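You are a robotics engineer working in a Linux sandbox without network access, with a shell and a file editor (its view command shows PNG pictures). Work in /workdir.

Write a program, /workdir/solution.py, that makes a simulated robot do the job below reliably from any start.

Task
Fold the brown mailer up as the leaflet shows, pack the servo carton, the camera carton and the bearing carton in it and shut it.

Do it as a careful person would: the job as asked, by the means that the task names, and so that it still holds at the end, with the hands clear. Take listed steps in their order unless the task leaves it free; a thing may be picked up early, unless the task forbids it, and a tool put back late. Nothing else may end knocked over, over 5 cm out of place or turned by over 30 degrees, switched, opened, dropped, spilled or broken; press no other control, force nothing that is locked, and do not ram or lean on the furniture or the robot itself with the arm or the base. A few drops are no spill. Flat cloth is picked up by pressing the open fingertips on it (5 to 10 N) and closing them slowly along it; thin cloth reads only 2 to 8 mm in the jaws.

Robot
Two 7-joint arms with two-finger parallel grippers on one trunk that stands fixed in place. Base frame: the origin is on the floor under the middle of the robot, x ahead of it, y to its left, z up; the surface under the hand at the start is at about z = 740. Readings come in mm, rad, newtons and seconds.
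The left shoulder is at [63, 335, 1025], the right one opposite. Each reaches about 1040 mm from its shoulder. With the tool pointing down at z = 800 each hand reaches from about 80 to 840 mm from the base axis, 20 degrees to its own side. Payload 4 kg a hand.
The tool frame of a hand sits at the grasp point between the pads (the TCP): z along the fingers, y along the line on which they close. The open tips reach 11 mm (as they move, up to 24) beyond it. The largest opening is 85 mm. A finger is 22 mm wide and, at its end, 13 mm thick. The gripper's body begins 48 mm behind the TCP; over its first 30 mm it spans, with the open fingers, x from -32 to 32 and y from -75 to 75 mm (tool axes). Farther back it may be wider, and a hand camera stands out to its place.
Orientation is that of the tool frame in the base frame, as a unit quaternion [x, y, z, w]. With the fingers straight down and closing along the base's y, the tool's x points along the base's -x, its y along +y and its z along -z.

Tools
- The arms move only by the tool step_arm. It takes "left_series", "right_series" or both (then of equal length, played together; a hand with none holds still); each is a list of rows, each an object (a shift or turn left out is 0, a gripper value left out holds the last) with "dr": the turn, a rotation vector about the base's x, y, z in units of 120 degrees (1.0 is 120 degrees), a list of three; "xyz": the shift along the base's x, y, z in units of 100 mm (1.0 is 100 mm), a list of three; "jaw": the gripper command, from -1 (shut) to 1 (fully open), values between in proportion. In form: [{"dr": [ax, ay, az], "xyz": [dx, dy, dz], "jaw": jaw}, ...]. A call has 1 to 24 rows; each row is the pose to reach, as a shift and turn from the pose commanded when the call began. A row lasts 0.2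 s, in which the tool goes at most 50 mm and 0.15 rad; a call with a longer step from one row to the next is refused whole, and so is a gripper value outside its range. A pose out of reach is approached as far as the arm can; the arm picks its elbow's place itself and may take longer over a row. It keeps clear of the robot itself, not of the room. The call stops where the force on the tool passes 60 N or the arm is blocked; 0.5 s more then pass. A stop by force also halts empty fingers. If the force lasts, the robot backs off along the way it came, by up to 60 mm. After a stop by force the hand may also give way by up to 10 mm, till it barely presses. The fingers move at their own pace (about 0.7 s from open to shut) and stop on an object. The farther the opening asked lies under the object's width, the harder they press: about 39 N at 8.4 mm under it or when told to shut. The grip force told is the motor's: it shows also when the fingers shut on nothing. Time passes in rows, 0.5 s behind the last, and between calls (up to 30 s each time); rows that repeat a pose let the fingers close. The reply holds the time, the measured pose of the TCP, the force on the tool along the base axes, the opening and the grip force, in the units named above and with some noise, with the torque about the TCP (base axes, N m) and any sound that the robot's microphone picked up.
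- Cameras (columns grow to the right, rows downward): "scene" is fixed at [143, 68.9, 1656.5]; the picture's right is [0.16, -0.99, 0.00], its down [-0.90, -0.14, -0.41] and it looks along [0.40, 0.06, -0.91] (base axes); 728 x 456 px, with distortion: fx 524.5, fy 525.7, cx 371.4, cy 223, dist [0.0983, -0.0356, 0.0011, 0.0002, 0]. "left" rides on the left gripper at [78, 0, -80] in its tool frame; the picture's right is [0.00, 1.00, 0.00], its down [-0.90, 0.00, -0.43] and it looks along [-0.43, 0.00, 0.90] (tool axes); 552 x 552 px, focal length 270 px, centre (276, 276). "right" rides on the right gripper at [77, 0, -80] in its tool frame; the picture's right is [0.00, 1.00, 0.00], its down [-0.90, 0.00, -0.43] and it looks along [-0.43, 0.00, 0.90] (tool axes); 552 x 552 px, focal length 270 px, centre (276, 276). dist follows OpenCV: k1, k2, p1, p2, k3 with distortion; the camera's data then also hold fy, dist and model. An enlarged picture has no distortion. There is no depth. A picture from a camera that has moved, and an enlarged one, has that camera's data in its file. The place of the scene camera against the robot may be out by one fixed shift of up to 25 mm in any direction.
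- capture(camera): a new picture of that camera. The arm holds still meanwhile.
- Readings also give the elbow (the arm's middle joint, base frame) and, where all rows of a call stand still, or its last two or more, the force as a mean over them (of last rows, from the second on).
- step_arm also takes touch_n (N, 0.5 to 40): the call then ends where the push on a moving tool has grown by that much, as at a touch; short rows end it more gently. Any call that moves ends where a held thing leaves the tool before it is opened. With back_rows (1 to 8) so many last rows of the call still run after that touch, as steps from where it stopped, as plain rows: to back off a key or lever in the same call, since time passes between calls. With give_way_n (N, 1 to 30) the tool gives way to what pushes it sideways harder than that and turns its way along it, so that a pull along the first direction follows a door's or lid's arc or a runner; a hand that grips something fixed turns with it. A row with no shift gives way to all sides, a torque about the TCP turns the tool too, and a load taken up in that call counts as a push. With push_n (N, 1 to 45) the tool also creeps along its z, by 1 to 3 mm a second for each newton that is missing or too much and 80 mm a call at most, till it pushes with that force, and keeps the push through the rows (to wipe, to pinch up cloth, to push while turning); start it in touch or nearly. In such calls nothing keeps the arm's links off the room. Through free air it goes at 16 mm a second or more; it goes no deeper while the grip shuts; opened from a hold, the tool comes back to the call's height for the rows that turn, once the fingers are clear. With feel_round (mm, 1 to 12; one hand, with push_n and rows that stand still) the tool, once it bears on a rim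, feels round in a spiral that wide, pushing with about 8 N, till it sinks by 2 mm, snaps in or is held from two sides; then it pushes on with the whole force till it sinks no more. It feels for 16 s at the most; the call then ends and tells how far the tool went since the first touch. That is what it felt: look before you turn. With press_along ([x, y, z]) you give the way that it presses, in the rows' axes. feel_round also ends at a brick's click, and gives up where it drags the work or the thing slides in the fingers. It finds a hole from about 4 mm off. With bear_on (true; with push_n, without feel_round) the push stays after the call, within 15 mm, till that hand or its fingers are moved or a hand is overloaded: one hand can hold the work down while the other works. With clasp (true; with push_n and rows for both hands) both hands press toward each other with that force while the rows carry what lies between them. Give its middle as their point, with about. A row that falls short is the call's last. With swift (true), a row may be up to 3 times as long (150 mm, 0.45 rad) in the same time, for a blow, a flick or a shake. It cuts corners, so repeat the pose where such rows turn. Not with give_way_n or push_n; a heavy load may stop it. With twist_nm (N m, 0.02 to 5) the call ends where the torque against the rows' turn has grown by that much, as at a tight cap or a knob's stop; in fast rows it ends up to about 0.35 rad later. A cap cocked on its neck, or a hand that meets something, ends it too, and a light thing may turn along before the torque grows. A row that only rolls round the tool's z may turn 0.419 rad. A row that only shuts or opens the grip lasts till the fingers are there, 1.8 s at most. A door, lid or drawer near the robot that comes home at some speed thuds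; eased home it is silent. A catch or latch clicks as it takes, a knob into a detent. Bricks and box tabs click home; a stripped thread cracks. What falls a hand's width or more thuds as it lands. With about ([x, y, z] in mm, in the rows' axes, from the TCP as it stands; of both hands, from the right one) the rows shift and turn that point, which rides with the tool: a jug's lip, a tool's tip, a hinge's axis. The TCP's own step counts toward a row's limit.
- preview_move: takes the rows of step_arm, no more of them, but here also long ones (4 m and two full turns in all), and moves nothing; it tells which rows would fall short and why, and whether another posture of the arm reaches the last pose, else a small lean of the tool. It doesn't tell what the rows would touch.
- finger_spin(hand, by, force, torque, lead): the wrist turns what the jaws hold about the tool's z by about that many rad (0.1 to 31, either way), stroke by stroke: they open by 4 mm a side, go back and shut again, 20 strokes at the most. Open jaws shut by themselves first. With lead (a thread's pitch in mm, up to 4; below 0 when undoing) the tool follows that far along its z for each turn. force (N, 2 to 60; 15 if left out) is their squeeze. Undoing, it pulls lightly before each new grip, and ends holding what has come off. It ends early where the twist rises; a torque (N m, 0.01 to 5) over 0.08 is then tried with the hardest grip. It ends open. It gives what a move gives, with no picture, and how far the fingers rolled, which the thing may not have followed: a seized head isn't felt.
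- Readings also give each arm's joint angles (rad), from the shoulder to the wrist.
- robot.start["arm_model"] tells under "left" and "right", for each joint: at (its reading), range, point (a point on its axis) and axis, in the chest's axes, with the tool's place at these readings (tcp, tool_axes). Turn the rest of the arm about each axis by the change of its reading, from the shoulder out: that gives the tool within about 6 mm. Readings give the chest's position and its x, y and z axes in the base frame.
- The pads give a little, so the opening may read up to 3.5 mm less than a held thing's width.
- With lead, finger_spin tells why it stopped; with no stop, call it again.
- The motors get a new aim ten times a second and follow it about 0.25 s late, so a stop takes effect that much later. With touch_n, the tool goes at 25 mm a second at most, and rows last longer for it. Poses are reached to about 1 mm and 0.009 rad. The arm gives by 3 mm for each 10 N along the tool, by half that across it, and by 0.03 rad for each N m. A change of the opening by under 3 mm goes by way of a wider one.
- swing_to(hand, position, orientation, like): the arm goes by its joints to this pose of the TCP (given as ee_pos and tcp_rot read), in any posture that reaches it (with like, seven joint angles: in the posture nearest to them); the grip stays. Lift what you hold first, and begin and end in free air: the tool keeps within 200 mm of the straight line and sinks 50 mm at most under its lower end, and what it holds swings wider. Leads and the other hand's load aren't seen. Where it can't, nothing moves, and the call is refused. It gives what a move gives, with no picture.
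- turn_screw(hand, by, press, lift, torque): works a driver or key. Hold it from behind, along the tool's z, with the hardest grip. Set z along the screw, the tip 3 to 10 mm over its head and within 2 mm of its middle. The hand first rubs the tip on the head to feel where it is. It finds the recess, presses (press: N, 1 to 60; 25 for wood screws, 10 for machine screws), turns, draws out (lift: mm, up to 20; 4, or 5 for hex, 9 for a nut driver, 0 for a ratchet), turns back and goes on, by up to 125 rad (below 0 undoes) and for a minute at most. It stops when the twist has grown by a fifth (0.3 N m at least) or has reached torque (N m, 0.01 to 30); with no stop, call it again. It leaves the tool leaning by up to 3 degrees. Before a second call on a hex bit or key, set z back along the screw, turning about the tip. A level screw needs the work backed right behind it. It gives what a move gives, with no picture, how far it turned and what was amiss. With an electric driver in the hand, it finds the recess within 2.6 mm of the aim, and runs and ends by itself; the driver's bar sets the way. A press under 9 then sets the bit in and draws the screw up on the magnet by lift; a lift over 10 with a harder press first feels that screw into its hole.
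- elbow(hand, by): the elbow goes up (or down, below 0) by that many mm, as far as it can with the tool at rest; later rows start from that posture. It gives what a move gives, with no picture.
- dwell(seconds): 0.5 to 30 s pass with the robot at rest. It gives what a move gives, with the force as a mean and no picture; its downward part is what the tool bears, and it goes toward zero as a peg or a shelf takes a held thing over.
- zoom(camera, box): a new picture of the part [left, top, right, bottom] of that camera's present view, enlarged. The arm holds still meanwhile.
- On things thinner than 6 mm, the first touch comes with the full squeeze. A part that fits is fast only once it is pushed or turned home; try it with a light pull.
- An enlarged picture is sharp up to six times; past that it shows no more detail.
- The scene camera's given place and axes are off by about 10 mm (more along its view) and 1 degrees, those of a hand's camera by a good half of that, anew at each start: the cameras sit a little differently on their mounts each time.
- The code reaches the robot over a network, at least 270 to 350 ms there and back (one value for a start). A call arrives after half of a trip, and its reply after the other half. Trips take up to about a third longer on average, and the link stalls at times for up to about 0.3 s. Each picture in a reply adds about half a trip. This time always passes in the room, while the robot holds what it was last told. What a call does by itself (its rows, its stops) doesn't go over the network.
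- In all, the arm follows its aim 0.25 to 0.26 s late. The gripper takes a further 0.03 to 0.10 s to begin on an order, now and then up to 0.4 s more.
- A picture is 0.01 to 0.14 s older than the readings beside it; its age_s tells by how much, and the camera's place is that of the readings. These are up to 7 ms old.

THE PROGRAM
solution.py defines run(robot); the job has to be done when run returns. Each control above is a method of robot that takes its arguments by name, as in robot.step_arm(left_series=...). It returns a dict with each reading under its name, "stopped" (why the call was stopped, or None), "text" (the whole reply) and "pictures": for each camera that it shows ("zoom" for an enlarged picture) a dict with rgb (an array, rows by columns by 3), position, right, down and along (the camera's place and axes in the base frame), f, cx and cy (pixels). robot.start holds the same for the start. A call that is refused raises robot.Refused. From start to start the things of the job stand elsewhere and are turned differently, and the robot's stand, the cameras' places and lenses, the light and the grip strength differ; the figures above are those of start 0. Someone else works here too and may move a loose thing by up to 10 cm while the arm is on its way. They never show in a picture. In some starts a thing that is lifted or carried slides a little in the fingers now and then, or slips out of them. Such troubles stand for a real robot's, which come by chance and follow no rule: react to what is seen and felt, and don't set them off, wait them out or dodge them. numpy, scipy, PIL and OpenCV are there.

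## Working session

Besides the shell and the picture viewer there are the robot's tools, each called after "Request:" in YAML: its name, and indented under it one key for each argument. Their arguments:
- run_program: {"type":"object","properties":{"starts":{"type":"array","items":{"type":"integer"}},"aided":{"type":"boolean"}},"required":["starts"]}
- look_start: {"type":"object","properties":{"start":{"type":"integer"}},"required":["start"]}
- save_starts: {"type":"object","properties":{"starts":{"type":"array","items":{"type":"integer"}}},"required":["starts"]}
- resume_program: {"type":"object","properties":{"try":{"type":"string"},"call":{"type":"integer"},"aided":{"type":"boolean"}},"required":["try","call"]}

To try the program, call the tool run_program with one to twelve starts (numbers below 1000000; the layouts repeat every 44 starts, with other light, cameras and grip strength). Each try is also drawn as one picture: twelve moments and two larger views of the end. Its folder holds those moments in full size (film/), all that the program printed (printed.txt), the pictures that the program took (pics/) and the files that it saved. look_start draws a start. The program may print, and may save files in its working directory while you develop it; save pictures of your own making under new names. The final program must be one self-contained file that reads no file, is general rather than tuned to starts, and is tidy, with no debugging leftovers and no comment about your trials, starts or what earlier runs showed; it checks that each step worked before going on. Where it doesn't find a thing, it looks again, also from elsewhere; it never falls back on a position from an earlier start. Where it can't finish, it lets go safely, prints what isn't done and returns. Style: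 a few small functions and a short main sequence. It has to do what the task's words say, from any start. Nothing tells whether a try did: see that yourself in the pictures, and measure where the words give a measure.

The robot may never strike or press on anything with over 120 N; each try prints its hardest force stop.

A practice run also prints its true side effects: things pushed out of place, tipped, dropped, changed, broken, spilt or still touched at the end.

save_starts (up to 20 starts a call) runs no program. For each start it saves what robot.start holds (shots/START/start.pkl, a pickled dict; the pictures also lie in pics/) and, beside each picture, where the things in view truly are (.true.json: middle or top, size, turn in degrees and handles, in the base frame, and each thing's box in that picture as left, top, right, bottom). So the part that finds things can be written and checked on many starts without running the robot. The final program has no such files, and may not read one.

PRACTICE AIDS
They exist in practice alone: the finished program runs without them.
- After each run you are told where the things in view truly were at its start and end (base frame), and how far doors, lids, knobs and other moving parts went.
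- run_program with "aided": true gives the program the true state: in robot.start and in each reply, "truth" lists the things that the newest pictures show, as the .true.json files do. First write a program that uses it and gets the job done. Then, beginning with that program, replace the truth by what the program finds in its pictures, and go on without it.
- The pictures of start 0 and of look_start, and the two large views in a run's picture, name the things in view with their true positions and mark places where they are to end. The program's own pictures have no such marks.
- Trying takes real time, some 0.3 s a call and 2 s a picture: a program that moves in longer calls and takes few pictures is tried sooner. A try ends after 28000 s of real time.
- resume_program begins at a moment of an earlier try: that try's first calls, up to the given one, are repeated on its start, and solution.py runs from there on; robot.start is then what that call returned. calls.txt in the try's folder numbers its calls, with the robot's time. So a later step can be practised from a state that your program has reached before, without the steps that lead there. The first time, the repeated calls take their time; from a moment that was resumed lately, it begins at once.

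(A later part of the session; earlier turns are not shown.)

```bash
cd /workdir/dev; cat src/c_hands.py src/d_plan.py src/e_look.py
```

```text
# ---------------------------------------------------------------- moving

UPPER_ARM, FOREARM = 421, 314


def tip_length(gap):
    """How far the fingertips reach beyond the tool's origin."""
    return np.interp(gap, [0, 21, 43, 64, 85], [24.1, 24.1, 22, 17.9, 11.2])


def tool_axes(q):
    return turn((-q[4], q[3], 0)) @ turn((0, 0, q[5])) @ np.diag([1, -1, -1])


def wrist(q):
    return q[:3] - 334 * tool_axes(q)[:, 2]


def shoulder(side):
    return vec(60, 335 * side, 1025) - TABLE


def arm_line(side, q, out=70):
    """Shoulder, elbow, wrist and fingertips at this pose, with the elbow swung out by this angle."""
    reach = wrist(q) - shoulder(side)
    length, ahead = np.clip(np.linalg.norm(reach), 200, 730), unit(reach)
    along = (length ** 2 + UPPER_ARM ** 2 - FOREARM ** 2) / (2 * length)
    aside = turn(-side * out * ahead) @ unit(vec(0, 0, 1) - ahead[2] * ahead)
    elbow = shoulder(side) + along * ahead + np.sqrt(UPPER_ARM ** 2 - along ** 2) * aside
    return np.array([shoulder(side), elbow, wrist(q), q[:3]])


def posture(side, q):
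    """The joint angles at this pose, with the elbow out so far that the wrist can roll both ways."""
    def joints(out):
        links = np.array([(0, 0, 1), *map(unit, np.diff(arm_line(side, q, out), axis=0))])
        hinges = [vec(0, 1, 0), *np.cross(links[:-1], links[1:]), -tool_axes(q)[:, 1]]
        twists = [np.arctan2(np.cross(a, b) @ link, a @ b) for a, b, link in zip(hinges, hinges[1:], links)]
        bends = np.arccos((links[:-1] * links[1:]).sum(1))
        return np.degrees(np.insert(twists * vec(-side, side, side, side), (1, 2, 3), bends))
    return min(map(joints, (70, 80, 90, 55, 40)), key=lambda angles: max(abs(angles[6]), 165))


class Hand:
    """One arm, moved through fingertip poses."""

    def __init__(self, rig, name):
        self.rig, self.name, self.side = rig, name, SIDE[name]
        self.other = None
        self.bearing, self.post, self.taken_at = 0, None, None
        self.aim = pose(0, 0, 0, gap=min(self.reading('opening'), 85))
        self.sync()

    def reading(self, key):
        return self.rig.reply[f'{self.name}_{key}']

    def joints(self):
        return np.degrees(self.reading('joint angles'))

    def force(self):
        return vec(*(self.rig.reply.get(f'{self.name}_mean force') or self.reading('wrist_force')))

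    def is_free(self):
        return np.linalg.norm(self.force()) < 2.5

    def tool_frame(self, q):
        axes = tool_axes(q)
        return q[:3] + self.origin() - axes[:, 2] * tip_length(q[6]), axes

    def origin(self):
        return TABLE + self.rig.cameras[self.name].error[6:]

    def measured(self):
        axes = Rotation.from_quat(self.reading('tcp_rot')).as_matrix()
        back, gap = -axes[:, 2], self.aim[6]
        slant = max(np.hypot(*back[:2]), 1e-9)
        lean = back[:2] / slant * np.degrees(np.arctan2(slant, back[2]))
        x, y, _ = turn((-lean[1], lean[0], 0)).T @ axes[:, 0]
        tip = self.reading('ee_pos') - self.origin() - back * tip_length(gap)
        return pose(*tip, *lean, np.degrees(np.arctan2(y, x)), gap)

    def is_at(self, q, within=6):
        return abs(wrap(self.measured() - q))[:6].max() < within

    def sync(self):
        self.aim = self.measured()

    def rows(self, way, mm):
        """The way cut into steps of at most so many mm."""
        rows, start = [], self.aim
        for end in way:
            end = pose(*end[:5], start[5] + wrap(end[5] - start[5]), end[6])
            length = np.linalg.norm(self.tool_frame(end)[0] - self.tool_frame(start)[0])
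            angle = np.hypot(*(end - start)[3:5]) + abs(end - start)[5]
            rows += list(np.linspace(start, end, int(max(length / mm, angle / 8)) + 2)[1:])
            start = end
        return rows

    def play(self, rows, **options):
        origin, axes = self.tool_frame(self.aim)
        series = [{'xyz': list((position - origin) / 100),
                   'dr': list(Rotation.from_matrix(turned @ axes.T).as_rotvec(degrees=True) / 120),
                   'jaw': float(np.clip(q[6] / 42.5 - 1, -1, 1))}
                  for q, (position, turned) in zip(rows, map(self.tool_frame, rows))]
        self.aim = rows[-1]
        return self.rig.call('step_arm', **{f'{self.name}_series': series}, **options)['stopped']

    def move(self, *way, mm=45, rest=0, sync=True):
        """Goes through the poses and rests for so many rows. With sync off, the way goes on
        from the pose last asked for, which keeps up a push."""
        if sync and self.is_free():
            self.sync()
        rows = self.rows(way, mm)
        rows += rows[-1:] * max(rest, mm > 30)
        stops = 0
        while rows:
            some, rows = rows[:24], rows[24:]
            why = self.play(some)
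            if why:
                self.sync()
                stops += 1
                row = re.search(r'row (\d+)', why)
                if stops > 3 or not row or not ('held thing' in why or self.other.name in why):
                    raise Failed(f'the {self.name} hand was {why}')
                rows = self.rows(some[int(row.group(1)) - 1:] + rows, 45)
            self.other.keep_bearing(renew=bool(why))
        if self.is_free() and not self.is_at(self.aim, 4):
            self.sync()

    def placed(self, q):
        """A pose that is given in the mailer's frame, mirrored for the right hand."""
        return self.rig.mailer.at(*(q * vec(1, self.side, 1, 1, self.side, self.side, 1)))

    def work(self, *way, sync=False, **options):
        self.move(*map(self.placed, way), sync=sync, **options)

    def rise(self, height):
        self.sync()
        if self.aim[2] < height - 3:
            self.move(self.aim + shift(z=height - self.aim[2]))

    def travel(self, q, height=0):
        """Goes to a pose by way of this height, and there takes the posture that suits the pose."""
        self.let_go()
        self.rise(height or q[2])
        end = q + shift(z=max(height - q[2], 0))
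        joints = posture(self.side, end)
        if abs(joints - self.joints())[6] > 110:
            self.swing(self.aim + pose(0, 0, 0, azimuth=self.side * (posture(self.side, self.aim) - joints)[6]))
        self.move(end)
        if not self.is_at(end):
            self.move(end, rest=2)
        if not self.is_at(end):
            raise Failed(f'the {self.name} hand falls short of its aim')
        if abs(joints - self.joints()).max() > 15:
            self.swing(end)
        if height > q[2]:
            self.move(q)

    def swing(self, q):
        """Goes to a pose in free air and to its usual posture, however the arm was wound before."""
        position, axes = self.tool_frame(q)
        self.rig.call('swing_to', hand=self.name, position=list(position), like=list(np.radians(posture(self.side, q))),
                      orientation=list(Rotation.from_matrix(axes).as_quat()))
        self.sync()

    def lower_elbow(self):
        """Takes the elbow well out, which keeps the wrist from straightening."""
        by = TABLE[2] + arm_line(self.side, self.aim, 85)[1, 2] - self.reading('elbow')[2]
        if by < -30:
            self.rig.call('elbow', hand=self.name, by=by)

    def bear(self, force):
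        """Presses down and keeps pressing while the other hand works."""
        self.play([self.aim] * 6, push_n=force, press_along=[0, 0, -1], bear_on=True)
        self.bearing = force

    def keep_bearing(self, renew=False):
        if self.bearing and (renew or self.force()[2] < .6 * self.bearing):
            self.sync()
            self.bear(self.bearing)

    def let_go(self):
        """Takes the fingers straight up from what they press on."""
        if self.bearing:
            self.bearing, self.post = 0, None
            self.rig.call('step_arm', **{f'{self.name}_series': [{'xyz': [0, 0, .4]}]})
            self.sync()

    def view(self):
        return self.rig.view(self.name)


class Rig:
    """The robot, its newest readings and what it knows of the mailer."""

    def __init__(self, robot):
        self.robot, self.reply = robot, robot.start
        self.cameras = {name: Camera() for name in ('left', 'right', 'scene')}
        self.left, self.right = self.hands = Hand(self, 'left'), Hand(self, 'right')
        self.left.other, self.right.other = self.right, self.left
        self.mailer, self.cartons, self.table, self.station = Mailer(0, 0, 0), {}, None, None
        self.clicks = 0

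    def call(self, tool, **arguments):
        try:
            reply = getattr(self.robot, tool)(**arguments)
        except self.robot.Refused as why:
            raise Failed(f'{tool} was refused: {why}') from None
        if 'left_ee_pos' in reply:
            self.reply = reply
        self.clicks += 'click' in reply['text']
        return reply

    def wait(self, seconds):
        self.call('dwell', seconds=seconds)

    def view(self, camera):
        return View(self.call('capture', camera=camera)['pictures'][camera], self.cameras[camera])


# ---------------------------------------------------------------- choosing where to work

def strain(side, poses, spots):
    """By how many mm these poses in the mailer's frame lie beyond an arm's easy reach."""
    wrists = place([wrist(pose(*q)) for q in poses], spots)
    reach = np.linalg.norm(wrists - shoulder(side), axis=-1)
    return np.max([265 - reach, reach - 700, 175 - wrists[..., 0], 0 * reach], 0).max(-1)


class Table:
    """Where things can stand on the mat, and where the blank has room, which is also off its front edge."""

    def __init__(self, mat, front):
        self.mat = filled(mat, 21)
        self.support = depth_in(self.mat)
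        self.room = depth_in(self.mat | (abs(MAP[..., 0] - (front + 180) / 2) < (front - 140) / 2))
        self.sides_place = place_for_sides(self)
        self.back_place = place_for_back(self, self.sides_place)

    @staticmethod
    def lack(depth, points, spots):
        """By how many mm these points in the mailer's frame lack 8 mm of this support or room."""
        found = read(depth, cells(place([(x, y, 0) for x, y in points], np.reshape(spots, (-1, 3)))), True)
        return np.maximum(8 - found, 0).max(1)


BLANK_CORNERS = [(x, s * y) for s in (1, -1) for x, y in (
    (-112, 100), (-94, 132), (-46, 213), (0, 214), (46, 213), (120, 130), (187, 129), (260, 66), (266, 0))]


def place_for_sides(table):
    """Where the sides are folded and the mailer is packed and shut."""
    spots = grid(range(430, 530, 5), range(60, 280, 5), (8, 12, 16))
    cost = (table.lack(table.support, [(-52, 87), (-52, -87), (-24, 238), (-24, -238)], spots)
            + table.lack(table.room, [(50, 214), (50, -214), (150, 130), (150, -130), (130, 0)], spots)
            + strain(1, [(33, 82, 15, -37)], spots)
            + strain(-1, [(19, -10, 80, -8), (-9, 16, 80, -8), (94, -15, 150, 0, -22), (-22, -15, 124, 0, -8)], spots)
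            + table.lack(table.support, [(-60, -345), (60, -345)], spots) * .15
            + abs(spots - (465, 145, 12)) @ (.08, .03, .3))
    return spots[cost.argmin()]


def place_for_back(table, near):
    """Where the back wall is raised, which needs room beyond the tuck."""
    spots = grid(range(320, 480, 5), range(40, 290, 10), range(0, 50, 5))
    cost = (table.lack(table.support, [(-45, 87), (-45, -87), (-30, -190), (300, -30), (300, 50)], spots)
            + table.lack(table.room, BLANK_CORNERS, spots)
            + strain(1, [(284, 10, 0), (-98, 15, 108, -26)], spots)
            + strain(-1, [(5, -10, 0), (0, -190, 0, 0, -25)], spots)
            + abs(spots - (430, near[1], 5)) @ (.03, .05, .1))
    return spots[cost.argmin()]


def way_between(table, start, end):
    """Places through which the blank gets from one place to another, brushing against the least."""
    def way(bow, turning):
        share = np.linspace(0, 1, 13)[:, None]
        middles = np.array([place([(60, 0, 0)], spot)[0, :2] for spot in (start, end)])
        middle = middles[0] + share * (middles[1] - middles[0]) + sin(180 * share) * bow
        yaw = start[2] + share * turning
        return np.hstack([middle - 60 * np.hstack([cos(yaw), sin(yaw)]), yaw])

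    def cost(option):
        spots = way(*option)
        return (table.lack(table.room, BLANK_CORNERS, spots).sum() + table.lack(table.support, [(30, 0)], spots).sum()
                + strain(-1, [(-53, 0, 50)], spots).max() + .05 * np.hypot(*option[0]) + .2 * abs(option[1]))

    short = wrap(end[2] - start[2])
    bows = grid(range(-100, 61, 20), range(-100, 101, 20))
    return way(*min(itertools.product(bows, (short, short - 360 * np.sign(short))), key=cost))


def crowding(hand, work, hold):
    """By how many mm the arms come too near each other at these poses in the mailer's frame."""
    lines = [arm_line(side, hand.rig.mailer.at(*q)) for side, q in ((hand.side, work), (-hand.side, hold))]
    ones, others = (np.linspace(line[:-1], line[1:], 12).reshape(-1, 3) for line in lines)
    return max(140 - np.linalg.norm(ones[:, None] - others, axis=2).min(), 0)


def roles_for_front(rig):
    """The hand that folds the front wall, and the pose in which the other holds the blank meanwhile."""
    def post(y, lean):
        return pose(0, y, 2 + 11 * sin(lean), 0, lean * np.sign(y), 90 * np.sign(y), 65)

    def cost(option):
        hand, y, lean = option
        s, spot = np.sign(y), rig.mailer.spot
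        lifting = [(pose(x, -30 * s, z), pose(30, 20 * s, 0)) for x, z in ((-130, 0), (-130, 90), (-70, 50))]
        sweeping = [(pose(x, -45 * s, z), post(y, lean)) for x, z in ((-120, 20), (-50, 50), (-20, 25))]
        return (sum(strain(hand.side, [work], spot) + strain(-hand.side, [hold], spot) + crowding(hand, work, hold)
                    for work, hold in lifting + sweeping)
                + 3 * rig.table.lack(rig.table.support, [(-40, y * 1.05), (40, y * 1.05)], spot)[0]
                - .1 * abs(y) + .1 * lean)

    hand, y, lean = min(itertools.product(rig.hands, (180, -180, 150, -150), (0, 20)), key=cost)
    return hand, post(-hand.side * y, lean)


def parking(table, cartons, spots):
    """New places for the cartons that lie where the blank goes on these spots or the hands work."""
    blank = np.array([(x, y, 0) for x, y in BLANK_CORNERS[:9] + BLANK_CORNERS[:8:-1]])
    hands = (place(grid((-170, -110), (-50, 50), [0])[[0, 1, 3, 2]], spots[0]),
             place(grid((-100, 100), (-245, 245), [0])[[0, 1, 3, 2]], spots[-1]))
    clear = -depth_in(patches([*place(blank, spots), *hands]))
    reach = np.linalg.norm(MAP + (0, 0, 345) - shoulder(-1), axis=2)
    ease = np.min([clear - 40, table.support - 28, 700 - reach, reach - 280, MAP[..., 0] - 230], 0)
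    places, moves = {name: carton.spot for name, carton in cartons.items()}, {}
    for name in sorted(places, key=lambda name: ease.flat[distance_to(places[name]).argmin()]):
        here = distance_to(places[name])
        apart = np.min([distance_to(spot) for other, spot in places.items() if other != name], 0) - 80
        if min(apart.flat[here.argmin()], clear.flat[here.argmin()] - 40, 700 - reach.flat[here.argmin()]) < 0:
            best = (np.minimum(np.minimum(ease, apart), 12) - .02 * here).argmax()
            places[name] = moves[name] = MAP.reshape(-1, 3)[best]
    return moves


# ---------------------------------------------------------------- finding things

OVERLOOK = pose(60, 20, 250, 0, 25, gap=85)  # from here a hand sees into the mailer, over its upright lid


def home(hand):
    return pose(370, 185 + 285 * hand.side, 280, gap=85)


def views_around(hand):
    """Pictures of the table from three sides."""
    s, views = hand.side, []
    for q in (pose(420, 130 + 110 * s, 150, 0, 25 * s, 180, 85), pose(430, 130 - 20 * s, 230, 0, 0, -90 * s, 85),
              pose(520, 130 + 150 * s, 260, -15, 0, 0, 85)):
        hand.travel(q)
        views.append(hand.view())
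    hand.travel(home(hand))
    return views


def survey(rig):
    """Finds the blank, calibrates the cameras on it, and maps the mat."""
    rig.cameras = {name: Camera() for name in rig.cameras}
    for hand in rig.hands:
        hand.swing(home(hand))
    views = [rig.view('scene'), *views_around(rig.left), *views_around(rig.right)]
    mailer = rig.mailer = Mailer(0, 0, 0)
    mailer.spot = search(views[0:1] + views[2::3], mailer,
                         grid(range(220, 660, 12), range(-100, 420, 12), range(-180, 180, 6)))
    if fit(views, mailer, list(rig.cameras.values()), (24, 20, 14, 14, 8, 8, 4, 3, 3))[0] < .7:
        raise Failed('the blank is not found')
    learn_casts(views, mailer)
    rig.table = Table(*mat_seen(views, mailer))


def locate(rig, views, spot):
    """Takes the mailer's place from these views if they show it well near this spot."""
    trial = Mailer(*spot, rig.mailer.angles)
    trial.doubt = rig.mailer.doubt
    matched, doubt = fit(views, trial)
    if matched < .5 or doubt > 2.5:
        return False
    rig.mailer.spot, rig.mailer.angles = trial.spot, trial.angles
    return True


def look(rig, views):
    """Updates the mailer's place: from the first view if that will do, else by a search in all cameras."""
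    if not locate(rig, views[:1], rig.mailer.spot):
        views = views + [rig.view(name) for name, camera in rig.cameras.items()
                         if camera not in [view.camera for view in views]]
        spots = rig.mailer.spot + grid(range(-120, 121, 8), range(-120, 121, 8), range(-32, 33, 4))
        if not locate(rig, views, search(views, rig.mailer, spots)):
            raise Failed('the mailer is not seen')


def approach(hand, q, height=0):
    """Brings the hand over a pose in the mailer's frame, and looks where the mailer is now."""
    rig, q = hand.rig, q + shift(z=max(height - q[2], 0))
    before = rig.mailer.spot
    hand.travel(hand.placed(q))
    view = hand.view()
    look(rig, [view])
    if not rig.mailer.near(before, 20, 6):
        raise Failed('the mailer has been moved')
    if not rig.mailer.near(before, 3, 1):
        hand.work(q)
    return view


def confirm(hand, crease, usual, least):
    """Looks at a crease that has been folded; fails if it stands at less than the least angle."""
    rig = hand.rig
    views = [hand.view(), rig.view('scene')]
    rig.mailer.expect({crease: likeliest_angle(views, rig.mailer, crease, usual)}, 5)
    look(rig, views)
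    if rig.mailer.angles[crease] < least:
        raise Failed(f'the {crease} crease stands at {rig.mailer.angles[crease]:.0f} degrees')


def seek_carton(hand, name, views):
    """Updates a carton's place from these views, or else from further ones."""
    rig = hand.rig
    carton = find_carton(views, rig.mailer, name, rig.table.support > -30)
    for x, y in ((360, -100), (480, -200), (480, 100), (330, 200)):
        if carton is None:
            hand.travel(pose(x, y, 280, gap=85))
            carton = find_carton([hand.view()], rig.mailer, name, rig.table.support > -30)
    if carton is None:
        raise Failed(f'the {name} carton is not found')
    rig.cartons[name] = carton
```

```bash
cd /workdir/dev; cat src/f_cartons.py src/h_main.py; cat debug.py
```

```text
# ---------------------------------------------------------------- handling the cartons

def direction_to(hand, spot):
    x, y = spot[:2] - shoulder(hand.side)[:2]
    return np.degrees(np.arctan2(y, x))


def grip_on(hand, name, any_side):
    """The easiest pose in which to grip a carton; its gap is the carton's width there."""
    def cost(option):
        quarter, lean = option
        off = wrap(yaw + 90 * quarter - direction_to(hand, vec(x, y)))
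        return abs(off + 20) + lean + 4 * strain(hand.side, [grip(*option)], (0, 0, 0))

    def grip(quarter, lean):
        return Frame(x, y, yaw + 90 * quarter).at(0, 0, height - 10.5, -lean, gap=(width, length)[quarter % 2])

    length, width, height = CARTONS[name]
    x, y, yaw = hand.rig.cartons[name].spot
    quarters = range(0, 4, 1 if any_side or length == width else 2)
    return grip(*min(itertools.product(quarters, (8, 16, 24, 32) if any_side else [14]), key=cost))


def is_packed(rig, name):
    return rig.mailer.angles['left outer'] > 80 and (abs(rig.mailer.local(rig.cartons[name].spot)) < (50, 85)).all()


def check_grip(hand, name):
    if abs(hand.reading('opening') - hand.taken_at[6]) > 4:
        raise Failed(f'the {name} carton is not in the fingers')


def pick(hand, name, any_side=False):
    """Takes a carton up, once it is seen to lie still from high up and from close above."""
    cartons, still = hand.rig.cartons, 0
    for _ in range(8):
        before = cartons[name].spot
        hand.travel(with_gap(grip_on(hand, name, any_side), 85) + shift(z=30 if still else 85))
        seek_carton(hand, name, [hand.view()])
        if is_packed(hand.rig, name):
            raise Failed(f'the {name} carton has fallen into the mailer')
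        still = still + 1 if cartons[name].near(before, 12, 360) else 0
        if still == 2:
            break
    else:
        raise Failed(f'the {name} carton does not stay in its place')
    grip = grip_on(hand, name, any_side)
    hand.travel(with_gap(grip, grip[6] + 18) + shift(z=25))
    hand.move(with_gap(grip, grip[6] + 18), mm=10)
    hand.taken_at = grip
    hand.move(with_gap(grip, grip[6] - 10), rest=3)
    hand.rise(grip[2] + 40)
    check_grip(hand, name)


def set_down(hand, q):
    """Lowers the held carton to this pose and lets go of it."""
    width = hand.reading('opening')
    hand.move(with_gap(q, width - 10) + shift(z=10), mm=20)
    hand.move(with_gap(q, width - 10), mm=4)
    hand.taken_at = None
    hand.move(with_gap(q, width + 5), rest=2, sync=False)
    hand.rise(36)


def park(hand, name, spot):
    pick(hand, name, any_side=True)
    z, lean = hand.taken_at[2] + .5, np.hypot(*hand.taken_at[3:5])
    q = Frame(*spot[:2], direction_to(hand, spot) - 15).at(0, 0, z, -lean, gap=hand.aim[6])
    hand.travel(q + shift(z=40))
    check_grip(hand, name)
    set_down(hand, q)
    hand.rise(90)
    hand.rig.cartons[name] = Frame(*spot)


def make_room(rig):
    """Moves the cartons that lie where the mailer is to go."""
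    hand, table = rig.right, rig.table
    for _ in range(5):
        go_home(hand)
        views = [hand.view()]
        for name in CARTONS:
            seek_carton(hand, name, views)
        ways = [way_between(table, *ends) for ends in ((rig.mailer.spot, table.back_place),
                                                       (table.back_place, table.sides_place))]
        moves = parking(table, rig.cartons, np.vstack(ways))
        if not moves:
            return
        for name, spot in moves.items():
            park(hand, name, spot)
    raise Failed('the cartons stay in the way')


def find_packed(hand, name):
    """A carton's place in the mailer's frame."""
    rig, view = hand.rig, approach(hand, OVERLOOK)
    floor = patches([place([(-40, -70, 0), (40, -70, 0), (40, 70, 0), (-40, 70, 0)], rig.mailer.spot)])
    carton = find_carton([view], rig.mailer, name, floor)
    if carton is None:
        rig.cartons[name] = Frame(*hand.placed(pose(-20, 250, 0))[:3])
        raise Failed(f'the {name} carton is not in the mailer')
    rig.cartons[name] = carton
    return rig.mailer.local(carton.spot)


def put_in(hand, name, x, y, z):
    """Sets a carton down in the mailer's middle, where the fingers have room to let go."""
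    rig, mailer = hand.rig, hand.rig.mailer
    retire(hand.other)
    if not is_packed(rig, name):
        if hand.aim[2] > 200:
            hand.travel(hand.placed(pose(-20, 250, 240, gap=85)))
        pick(hand, name)
        held = hand.aim[6]
        hand.travel(hand.placed(pose(-20, 220, hand.aim[2], -14, gap=held)))
        check_grip(hand, name)
        approach(hand, pose(-15, hand.side * y, 85, -14, gap=held))
        check_grip(hand, name)
        hand.move(mailer.at(x - 8, y, 60, -14, gap=held), mm=20)
        set_down(hand, mailer.at(x, y, hand.taken_at[2] + z, -14))
        hand.move(mailer.at(-15, 0, 100, -14, gap=hand.aim[6]))
    find_packed(hand, name)


def slide_aside(hand, name, side, offset, lean):
    """Pushes a packed carton along the floor till it lies near a side wall, which the wing must still pass."""
    def finger(y, z):
        return mailer.at(x + offset, side * y, z, lean)

    mailer, half = hand.rig.mailer, CARTONS[name][1] / 2
    x, y = mailer.local(hand.rig.cartons[name].spot)
    for _ in range(3):
        if side * y + half > 66:
            return
        start, end = side * y - half - 19, 58 - 2 * half
        hand.travel(mailer.at(-15, side * start, 100, lean), 240)
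        hand.move(finger(start, 30), rest=1)
        hand.move(finger(start, 9), finger(end, 9), mm=8, rest=1)
        hand.move(finger(end - 3, 9), finger(end - 3, 30), mailer.at(-15, 0, 100, lean))
        x, y = find_packed(hand, name)
    raise Failed(f'the {name} carton does not slide aside')


# ---------------------------------------------------------------- the job

def draw_back(hand):
    """Puts a held carton back, opens the fingers, draws them off the work and takes them home."""
    hand.let_go()
    taken_at, hand.taken_at = hand.taken_at, None
    if taken_at is not None and hand.reading('opening') > hand.aim[6] + 4:
        hand.travel(with_gap(taken_at, hand.aim[6]) + shift(z=35), 100)
        set_down(hand, taken_at + shift(z=1))
    hand.sync()
    q = with_gap(hand.aim, min(hand.reading('opening') + 12, 85))
    hand.move(q, rest=2)
    hand.move(q - shift(*tool_axes(q)[:, 2] * np.clip(200 - q[2], 0, 50)), mm=20)
    go_home(hand)


def back_off(rig):
    """Clears both hands of the work, the one that holds it down last."""
    for hand in sorted(rig.hands, key=lambda hand: hand.bearing):
        for clear in (draw_back, draw_back, lambda hand: hand.swing(home(hand))):
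            try:
                clear(hand)
                break
            except Failed as why:
                print(f'backing off: {why}')


def attempt(rig, step, arguments):
    """Does a step with the mailer in its place; where that fails, backs off and tries again."""
    for tries_left in (3, 2, 1, 0):
        try:
            if rig.station is not None:
                carry(rig.right, rig.station)
            return step(*arguments)
        except Failed as why:
            print(f'{step.__name__}: {why}')
            back_off(rig)
            if not tries_left:
                raise


def move_on(rig):
    """Takes the mailer to the place for the next folds."""
    rig.station = rig.table.sides_place if rig.mailer.angles['back'] > 60 else rig.table.back_place
    carry(rig.right, rig.station)


def list_steps(rig):
    left, right = rig.hands
    return [
        (survey, rig), (make_room, rig), (raise_front, rig),
        (make_room, rig), (move_on, rig), (raise_back, left), (move_on, rig),
        (fold_ear, left, 'back'), (fold_ear, left, 'front'), (fold_ear, right, 'back'), (fold_ear, right, 'front'),
        (square_walls, right), (raise_side, right), (raise_side, left), (lock_side, left), (lock_side, right),
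        (put_in, right, 'camera', 16, -10, 2.5), (slide_aside, right, 'camera', -1, 0, -14),
        (put_in, right, 'bearing', -10, 14, 2.5), (slide_aside, right, 'bearing', 1, -10, -8),
        (put_in, right, 'servo', 4, 5, 10.5),
        (fold_wing, left), (fold_tuck, right), (fold_wing, right), (shut, right)]


def run(robot):
    rig = Rig(robot)
    steps = list_steps(rig)
    for number, (step, *arguments) in enumerate(steps):
        try:
            attempt(rig, step, arguments)
        except Failed:
            print('Not done:', ', '.join(step.__name__ for step, *_ in steps[number:]))
            return
    print('The mailer is folded, packed and shut.')


# ================================================================ DEBUG
import pickle, base64, zlib, time
np.set_printoptions(precision=1, suppress=True, linewidth=200)
class D: n = 0; truth = {}; cur = []; rig = None; states = {}
def log(*a):
    with open('log.txt', 'a') as f: print('#%d' % D.n, *a, file=f)
_call = Rig.call
def call(self, tool, **kw):
    D.n += 1
    r = _call(self, tool, **kw)
    for t in r.get('truth') or []: D.truth[t['name']] = t | {'n': D.n}
    if r.get('stopped') and 'held thing' not in r['stopped']: log('STOP', r['stopped'][:100], *[local(h) for h in self.hands])
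    elif r.get('stopped'): log('held-stop')
    if 'left_ee_pos' in r and tool != 'capture':
        with open('trace.pk', 'ab') as f: pickle.dump((D.n, tool, kw, {k: r[k] for k in r if k.startswith(('left_', 'right_', 'stopped'))}), f)
        with open('joints.txt', 'a') as f: print('#%d' % D.n, tool[:5], *['%s %s e%d' % (local(h), np.degrees(h.reading('joint angles')).round().astype(int), h.reading('elbow')[2] - 1025) for h in self.hands], sep=' | ', file=f)
    for l in r['text'].split('\n'):
        if 'heard' in l: log('HEARD', l[:100])
    return r
Rig.call = call
def local(h):
    m = h.rig.mailer; q = h.measured(); return '%s F%s' % (place([(*(q[:2] - m.spot[:2]), q[2])], (0, 0, -m.spot[2]))[0].round().astype(int), h.force().round().astype(int))
def tname(c):
    c = {'front': 'front wall', 'back': 'back wall', 'tuck': 'tuck flap'}.get(c, c)
    return 'brown mailer ' + c.replace('wing', 'lid wing').replace('outer', 'outer wall').replace('inner', 'inner wall').replace('ridge', 'wall top')
def short(c): return ''.join(w[0] for w in c.split()).upper() + ('' if ' ' in c else c[1])
def tspot():
    t = D.truth.get('brown mailer')
    return None if t is None else vec(*t['centre'][:2], wrap(t['yaw'] + 90))
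def angles(rig):
    out = []
    for c in CREASES:
        t = D.truth.get(tname(c)); e = rig.mailer.angles[c]
        if t and D.n - t['n'] < 4 and (abs(t['now']) > 2.5 or abs(e) > 2.5): out.append('%s %.0f/%.0f' % (short(c), t['now'], e))
    return ' '.join(out)
_fit = fit
def fit(views, mailer, *a):
    q = _fit(views, mailer, *a); t = tspot()
    log('  fit', len(views), 'm %.2f d %.1f' % q, mailer.spot, '' if t is None else 'err %s %s' % (wrap(mailer.spot - t), '' if D.n - D.truth['brown mailer']['n'] < 3 else 'old'))
    D.fits.append((D.n, [(k, v.picture.get('file')) for v in views for k, c in D.rig.cameras.items() if c is v.camera], t, dict(mailer.angles), dict(mailer.doubt), mailer.spot))
    return q
D.fits = []
_confirm = confirm
def confirm(hand, crease, *a):
    try: _confirm(hand, crease, *a)
    finally: log(' confirm', crease, '%.0f' % hand.rig.mailer.angles[crease], '|', angles(hand.rig))
_find = find_carton
def find_carton(views, mailer, name, within):
    c = _find(views, mailer, name, within); t = D.truth.get(name + ' carton')
    log('  carton', name, c and c.spot, 'err', c and t and np.r_[c.spot[:2] - t['centre'][:2], wrap(c.spot[2] - t['yaw'], 90 if name == 'camera' else 180)],
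        t and tspot() is not None and ('in', place([(*(t['centre'][:2] - tspot()[:2]), t['centre'][2] - 740)], (0, 0, -tspot()[2]))[0], t.get('tilt')))
    return c
def state(rig):
    return dict(cams={k: (c.error, c.cast) for k, c in rig.cameras.items()}, m=(rig.mailer.spot, dict(rig.mailer.angles), dict(rig.mailer.doubt)),
                cartons={k: c.spot for k, c in rig.cartons.items()}, table=rig.table and dict(vars(rig.table)),
                station=rig.station, hands=[(h.bearing, h.post, h.aim) for h in rig.hands])
def restore(rig, s):
    for k, (e, c) in s['cams'].items(): rig.cameras[k].error, rig.cameras[k].cast = e, c
    rig.mailer.spot, rig.mailer.angles, rig.mailer.doubt = s['m']
    rig.cartons = {k: Frame(*v) for k, v in s['cartons'].items()}
    rig.table = Table.__new__(Table); vars(rig.table).update(s['table'])
    rig.station = s.get('station')
    for h, v in zip(rig.hands, s['hands']): h.bearing, h.post, h.aim = v
_steps = list_steps
def list_steps(rig):
    D.rig = rig; steps = _steps(rig); D.steps = steps
    if RESUME: D.n = RESUME[0]; restore(rig, pickle.loads(zlib.decompress(base64.b64decode(RESUME[1]))))
    D.k = FIRST
    return steps[FIRST:LAST]
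_attempt = attempt
def attempt(rig, step, arguments, *a):
    log('STEP', D.k, step.__name__, *[getattr(a, 'name', a) for a in arguments if a is not rig], 't=%.0f' % rig.reply['clock'], time.strftime('%H:%M:%S'))
    if D.k: open('state%02d.pk' % D.k, 'wb').write(zlib.compress(pickle.dumps((D.n, state(rig)))))
    D.k += 1
    _attempt(rig, step, arguments, *a)
    if step is survey: log('places', rig.table.back_place, rig.table.sides_place, *[c.error for c in rig.cameras.values()])
_back = back_off
def back_off(rig):
    import sys
    log('FAILED', str(sys.exc_info()[1])[:150], *[local(h) for h in rig.hands], *[np.degrees(h.reading('joint angles')).round() for h in rig.hands])
    D.fails = getattr(D, 'fails', 0) + 1
    if D.fails > MAXFAIL:
        rig.view('scene'); log('angles', angles(rig)); raise StopIteration
    _back(rig)
_run = run
def run(robot):
    try: _run(robot)
    except StopIteration: print('debug stop')
    log('END t=%.0f' % D.rig.reply['clock'], time.strftime('%H:%M:%S'))
```

```bash
cd /workdir/dev; cat src/g_fold.py
```

```text
# ---------------------------------------------------------------- folding

def retire(hand):
    """Takes a hand out of the other's way, to the side of the mailer."""
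    hand.let_go()
    q = hand.placed(pose(-20, 220, 140, 0, 10))
    if not hand.is_at(q, 15):
        hand.travel(q)


def hold(hand, post, height, force=24):
    """Holds the mailer down with the fingertips at this pose."""
    if not np.array_equal(hand.post, post):
        hand.let_go()
        approach(hand, post, height)
        hand.work(post + shift(z=8), mm=25, sync=True)
        hand.work(post, mm=4)
        hand.bear(force)
        hand.post = post
    hand.keep_bearing()


def hold_floor(hand):
    if not hand.bearing:
        retire(hand.other)
    hold(hand, pose(-3, 15, 5, 0, 15), 130)


def hold_ridge(hand, x=-15):
    if not hand.bearing:
        retire(hand.other)
        retire(hand)
        hand.travel(hand.placed(pose(-25, 220, 140, 0, 18, 90, 30)))
        approach(hand, pose(-25, 105, 100, 0, 18, 90, 30))
        hand.work(pose(-25, 93, 69, 0, 18, 90, 30), mm=25)
    hold(hand, pose(x, 93, 61, 0, 18, 90, 30), 69, 20)


def lift_edge(hand, edge, out, length, azimuth):
    """Bends a flat panel up by pushing its free edge toward its crease and raising it along an arc."""
    def arc(angle, push):
        inward = length * (1 - cos(angle)) + push * cos(angle) - 11
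        return pose(*(edge - vec(*out) * inward), (length - .3 * push) * sin(angle) - sink * cos(angle), azimuth=azimuth)

    push, sink = -7, 1.5
    approach(hand, arc(0, push), 90)
    hand.work(arc(0, push) + shift(z=7), mm=25, rest=1, sync=True)
    hand.sync()
    for _ in range(9):
        hand.work(arc(0, push), mm=3, rest=2)
        against, bearing = hand.force()[:2] @ hand.rig.mailer.along(out[0], out[1] * hand.side), hand.force()[2]
        if against > 13 and bearing > 3:
            break
        sink += np.clip(6 - bearing, 0, 5) / 3
        if bearing > 2:
            push = np.clip(push + np.clip(15 - against, 0, 7) / 1.2, 5, 22)
    hand.work(*[arc(angle, push) for angle in range(3, 61, 3)])
    hand.work(arc(60, -5), arc(30, -25))


def raise_front(rig):
    """Lifts the front wall's edge, then sweeps the wall well past upright so that it stays up."""
    def sweep(angle):
        x = 62 + 46 * cos(angle) + sin(angle) + 15 * max(cos(angle), 0)
        return pose(-x, 45 * s, 1 + 46 * sin(angle) - cos(angle))

    hand, post = roles_for_front(rig)
    s = np.sign(post[1])
    if rig.mailer.angles['front'] < 20:
        hold(hand.other, pose(30, 20 * s, 2, azimuth=0, gap=70), 90)
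        lift_edge(hand, (-112, 30 * s), (-1, 0), 61, 180)
        confirm(hand, 'front', 25, 20)
    hold(hand.other, post, 45)
    approach(hand, sweep(22) + shift(x=-8), 60)
    hand.work(sweep(22) + shift(x=-8), mm=25, sync=True)
    hand.work(*map(sweep, range(24, 143, 6)), rest=2)
    hand.work(sweep(144), sweep(152))
    rig.wait(15)
    hand.work(*map(sweep, (140, 125, 110, 95, 80, 70)))
    hand.rise(105)
    hand.work(pose(0, 45 * s, 130, gap=60))
    rig.mailer.expect({'left front ear': -8, 'right front ear': -8}, 4)
    confirm(hand, 'front', 85, 70)
    for hand in rig.hands:
        go_home(hand)


def go_home(hand):
    hand.travel(home(hand), max(hand.rig.mailer.rim()[:, 2].max() + 30, 110))


def carry(hand, spot):
    """Drags the mailer by its front wall to this place, a quarter turn at a time."""
    rig = hand.rig
    for _ in range(5):
        if rig.mailer.near(spot, 20, 5):
            return
        go_home(hand.other)
        way = way_between(rig.table, rig.mailer.spot, spot)
        way = [Frame(*step) for step in way if abs(step[2] - way[0, 2]) < 100]
        s = min((1, -1), key=lambda s: abs(posture(hand.side, way[len(way) // 2].at(-53, 0, 42, azimuth=90 * s))[6]))
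        pinch = pose(-53, -35 * s, 42, azimuth=90 * s)
        mirrored = pinch * (1, hand.side, 1, 1, 1, hand.side, 1)
        approach(hand, with_gap(mirrored, 45), 100)
        hand.work(with_gap(mirrored, 45), mm=25, sync=True)
        hand.work(mirrored, rest=3)
        hand.work(mirrored + shift(z=8))
        hand.move(*[step.at(*pinch + shift(z=8)) for step in way[1:]], way[-1].at(*pinch), mm=20, sync=False)
        hand.move(way[-1].at(*with_gap(pinch, 30)), rest=2)
        hand.rise(110)
        rig.mailer.spot = way[-1].spot
        look(rig, [hand.view()])
    raise Failed('the mailer does not stay where it is put')


def raise_back(hand):
    """Lifts the tuck, pinches it and swings the lid with the back wall well past upright."""
    def arc(angle, gap=0):
        lean = -np.clip((angle - 85) / 2.2, 0, 26)
        radius = 160.2 + np.interp(angle, [0, 10, 45], [0, 2, 0])
        return pose(51 + radius * cos(angle) + 27 * sin(lean), 15, 1 + radius * sin(angle) + 27 * cos(lean),
                    lean, 0, -90, gap)

    rig, angles = hand.rig, hand.rig.mailer.angles
    first = np.clip(angles['back'] + .6 * angles['lid'], 0, 85)
    straddle = arc(first, 60) + shift(x=27 * cos(first), z=-17 * cos(first))
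    if first + angles['tuck'] < 18:
        hold(hand.other, pose(5, 10, 2, gap=70), 90)
        lift_edge(hand, (266, 10), (1, 0), 54.6, 180)
        confirm(hand, 'tuck', 28, 18)
    hold(hand.other, pose(0, 190, 6.6, 0, 25, -90, 65), 90)
    approach(hand, straddle, straddle[2] + 90)
    hand.work(straddle, mm=25, sync=True)
    hand.work(arc(first, 60), mm=5)
    hand.work(arc(first), rest=3)
    hand.work(*[arc(angle) for angle in (3, 6, 9, 12, 16, *range(20, 143, 7), 144, 149) if angle > first])
    rig.wait(20)
    hand.work(*map(arc, range(132, 84, -7)))
    hand.work(arc(86, 60), rest=2, sync=True)
    hand.rise(245)
    rig.mailer.expect({'lid': 7, 'tuck': 0, 'left wing': 0, 'right wing': 0}, 4)
    confirm(hand, 'back', 82, 72)
    for hand in rig.hands:
        go_home(hand)


def fold_ear(hand, wall):
    """Sweeps the ear of the front or back wall in over the floor with a leaning finger."""
    def sweep(angle, off=1):
        out, inward = vec(0, 1), vec(-s * sin(82), 0)
        x, y = ((s * 54, 92.6) + (30 * cos(angle) + off * sin(angle)) * out
                + (30 * sin(angle) - off * cos(angle)) * inward)
        return pose(x + s * 11 * np.clip(3 * cos(angle), -1, 1), y, 17, 0, 45)

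    s, crease = 1 if wall == 'back' else -1, f'{hand.name} {wall} ear'
    hold_floor(hand.other)
    approach(hand, sweep(0, 19) + shift(y=50), 110)
    hand.work(sweep(0, 19) + shift(y=50, z=30), sweep(0, 19), sync=True)
    hand.lower_elbow()
    hand.work(*map(sweep, np.linspace(0, 155, 20)))
    hand.rig.wait(8)
    hand.work(*map(sweep, np.linspace(155, 90, 5)), sweep(90, 36))
    hand.work(sweep(90, 36) + shift(y=40, z=50), sync=True)
    hand.rig.mailer.expect({wall: 76}, 5)
    confirm(hand, crease, 88, 55)


def square_walls(hand):
    """Pushes the front and back walls upright again, as folding the ears leans them out."""
    def tip(x, y, z):
        return pose(x, y, z, 0, 45)

    hold_floor(hand.other)
    approach(hand, tip(-88, 72, 90))
    hand.work(tip(-88, 72, 40), sync=True)
    hand.work(tip(-61, 72, 40), mm=6, rest=1)
    hand.work(tip(-88, 72, 40), tip(-88, 170, 70), tip(125, 190, 110), tip(125, 112, 110), sync=True)
    hand.work(tip(54, 112, 110), mm=10, rest=1, sync=True)
    hand.work(tip(100, 112, 110), tip(100, 190, 110), mm=15, sync=True)
    hand.rig.mailer.expect({'front': 86}, 3)
    retire(hand)
    confirm(hand, 'back', 82, 72)


def raise_side(hand):
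    """Lifts the side's inner wall, pinches it and pulls the outer wall up by it."""
    def arc(angle, gap=0):
        ridge = (angle + 90) / 2
        return pose(-10, 87.2 + 60.6 * cos(angle) + 5.4 * cos(ridge), 29 + 58.6 * sin(angle) + 5.4 * sin(ridge),
                    gap=gap)

    hold_floor(hand.other)
    if hand.rig.mailer.angles[f'{hand.name} inner'] < 18:
        lift_edge(hand, (-24, 212), (0, 1), 61.5, -90)
        confirm(hand, f'{hand.name} inner', 25, 18)
    approach(hand, pose(-10, 181, 11, gap=70), 70)
    hand.work(pose(-10, 181, 11, gap=70), mm=25, sync=True)
    hand.work(arc(0, 70), mm=5)
    hand.work(arc(0), rest=3)
    hand.work(*map(arc, range(5, 91, 5)), rest=2)
    hand.work(arc(75), arc(60), arc(60, 50), rest=2)
    hand.rise(140)
    retire(hand)
    confirm(hand, f'{hand.name} outer', 42, 30)


def roll_side(hand):
    """Pushes the side upright, and rolls the inner wall over the ears with one finger while
    the other backs the outer wall."""
    def fork(out, z, lean, gap=0):
        return pose(-8, 87.2 + out + gap / 2 * cos(lean), z - gap / 2 * sin(lean), 0, lean, gap=gap)

    def rolled(angle):
        lean, behind = np.interp(angle, [60, 90, 135, 170], [40, 30, 15, 0]), np.interp(angle, [40, 60], [11.3, 0])
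        out = -5.4 * sin(angle / 2) - 35 * sin(angle) + cos(angle) + behind * cos(lean)
        z = 61.6 + 5.4 * cos(angle / 2) + 35 * cos(angle) + sin(angle) - behind * sin(lean)
        room = np.interp(angle, [90, 135], [9, 1.5])
        return fork(out, z, lean, np.interp(angle, [15, 55], [0, 1]) * (room - out) / cos(lean))

    approach(hand, fork(135, 50, 40), 150)
    hand.work(fork(135, 50, 40), sync=True)
    hand.work(*[fork(10 + 101 * cos(angle), 101 * sin(angle) - 7, 40) for angle in range(35, 91, 5)], rest=1)
    hand.lower_elbow()
    hand.work(*map(rolled, np.linspace(4, 180, 48)), rest=1)
    hand.work(with_gap(rolled(180), 0), rest=3)
    hand.lower_elbow()


def lock_side(hand):
    """Rolls the side in, then presses its ridge down and squeezes it till the tab clicks into the floor."""
    def astride(x, z, lean, gap):
        return pose(x, 88.2 - gap / 2, z, lean, gap=gap)

    rig, clicks = hand.rig, hand.rig.clicks
    hold_floor(hand.other)
    roll_side(hand)
    hand.work(astride(-8, 28, 0, 16), astride(33, 32, -37, 16), astride(33, 22, -37, 12), rest=2)
    z = 14
    for force in (16, 22, 28):
        hand.work(astride(33, z, -37, 12), mm=2, rest=2)
        while hand.force()[2] < force and z > -2:
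            z -= 3
            hand.work(astride(33, z, -37, 12), mm=2, rest=2)
        hand.work(astride(33, z, -37, 0) + shift(y=-3.7), rest=3)
        hand.work(astride(33, z, -37, 14), rest=3)
        rig.wait(1)
        if rig.clicks > clicks:
            break
    hand.work(astride(33, 30, -37, 20), astride(-8, 90, 0, 30))
    retire(hand)
    rig.mailer.expect({f'{hand.name} ridge': 86, f'{hand.name} inner': 94}, 1)
    confirm(hand, f'{hand.name} outer', 90, 82)


# ---------------------------------------------------------------- shutting

def fold_tuck(hand):
    """Pinches the tuck of the upright lid from the side and turns it forward about its crease."""
    def pinch(angle, gap=0, y=58):
        return pose(58 - 26 * sin(angle), y, 161 + 26 * cos(angle), 0, 90, 90 - angle, gap)

    hold_ridge(hand.other)
    approach(hand, OVERLOOK)
    hand.travel(hand.placed(pinch(0, 80, 150)), 240)
    hand.work(pinch(0, 80), mm=25, sync=True)
    hand.work(pinch(0), rest=3)
    hand.work(*map(pinch, range(4, 113, 6)), rest=1)
    hand.work(*map(pinch, range(104, 51, -6)))
    hand.work(pinch(56, 36), rest=2)
    hand.work(pinch(56, 36, 150), mm=25)
    hand.travel(hand.placed(OVERLOOK))
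    confirm(hand, 'tuck', 52, 25)


def fold_wing(hand):
    """Bends a wing of the upright lid forward with one finger while the other backs the lid."""
    def fork(rear, out, gap):
        return pose(rear - gap / 2, 83.2 + out, 105, 0, 60, -90, gap)

    def push(angle):
        pad = (np.interp(angle, [20, 45, 100, 130], (48, 45, 53, 57)) - 38 * sin(angle)
               + np.interp(angle, [75, 100, 130], [11.3, 0, -3]))
        gap = np.interp(angle, [20, 60], [0, 1]) * (np.interp(angle, [100, 140], [69, 58]) - pad)
        return fork(pad + gap, 38 * cos(angle) + sin(angle), gap)

    hold_ridge(hand.other)
    approach(hand, OVERLOOK)
    hand.travel(hand.placed(pose(20, 200, 140, 0, 60, -90)), 240)
    hand.work(fork(105, 85, 0), fork(105, 38, 0), sync=True)
    hand.work(*map(push, np.linspace(0, 174, 43)), rest=1)
    hand.rig.wait(.5)
    hand.work(*map(push, np.linspace(166, 78, 10)), fork(77, 80, 50))
    hand.travel(hand.placed(OVERLOOK))
    confirm(hand, f'{hand.name} wing', 92, 70)


def shut(hand):
    """Tips the lid forward, guides the tuck in behind the front wall and presses the lid down."""
    def on_lid(slope, along, lean, gap, off=1, tilt=8):
        x = 55 - along * cos(slope) + off * sin(slope) - gap / 2 * cos(lean)
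        z = 61.6 + along * sin(slope) + off * cos(slope) + gap / 2 * sin(lean) + 11 * sin(tilt)
        return pose(x, 15, z, lean, tilt, -90, gap)

    def behind(slope, off=1):
        return on_lid(slope, 88, 0, 0, off + 11.3 * sin(slope), np.interp(slope, [45, 80], [8, 22]))

    rig = hand.rig
    hold_ridge(hand.other)
    approach(hand, OVERLOOK)
    rig.station = None
    hand.travel(hand.placed(behind(96, 17)), 240)
    hand.work(*map(behind, np.linspace(96, 43, 14)), on_lid(37, 99, 0, 0), rest=1)
    hand.work(on_lid(43, 89, 0, 46), rest=3)
    hand.work(on_lid(43, 70, -12, 36), mm=3, rest=1)
    hand.work(*[on_lid(slope, 70, slope - 55, 36) for slope in range(41, 22, -2)], rest=1)
    hand.work(on_lid(22, 70, -10, 50), on_lid(20, 70, 0, 60), mm=4, rest=1)
    hand.work(*[on_lid(slope, 70, 0, 60) for slope in np.linspace(20, -3, 9)], rest=2)
    rig.wait(5)
    hand.rise(110)
    hand.travel(hand.placed(pose(-82, 30, 50, azimuth=-90)), 110)
    hand.work(pose(-61, 30, 50, azimuth=-90), mm=4, rest=2)
    hand.work(pose(-82, 30, 50, azimuth=-90), pose(-82, 30, 110, azimuth=-90))
    retire(hand.other)
    hand.travel(hand.placed(pose(0, 190, 110, 0, 30, -90, 85)))
    rig.mailer.expect({'front': 90, 'back': 88, 'tuck': 88}, 2)
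    confirm(hand, 'lid', 92, 83)
    for hand in rig.hands:
        go_home(hand)
```

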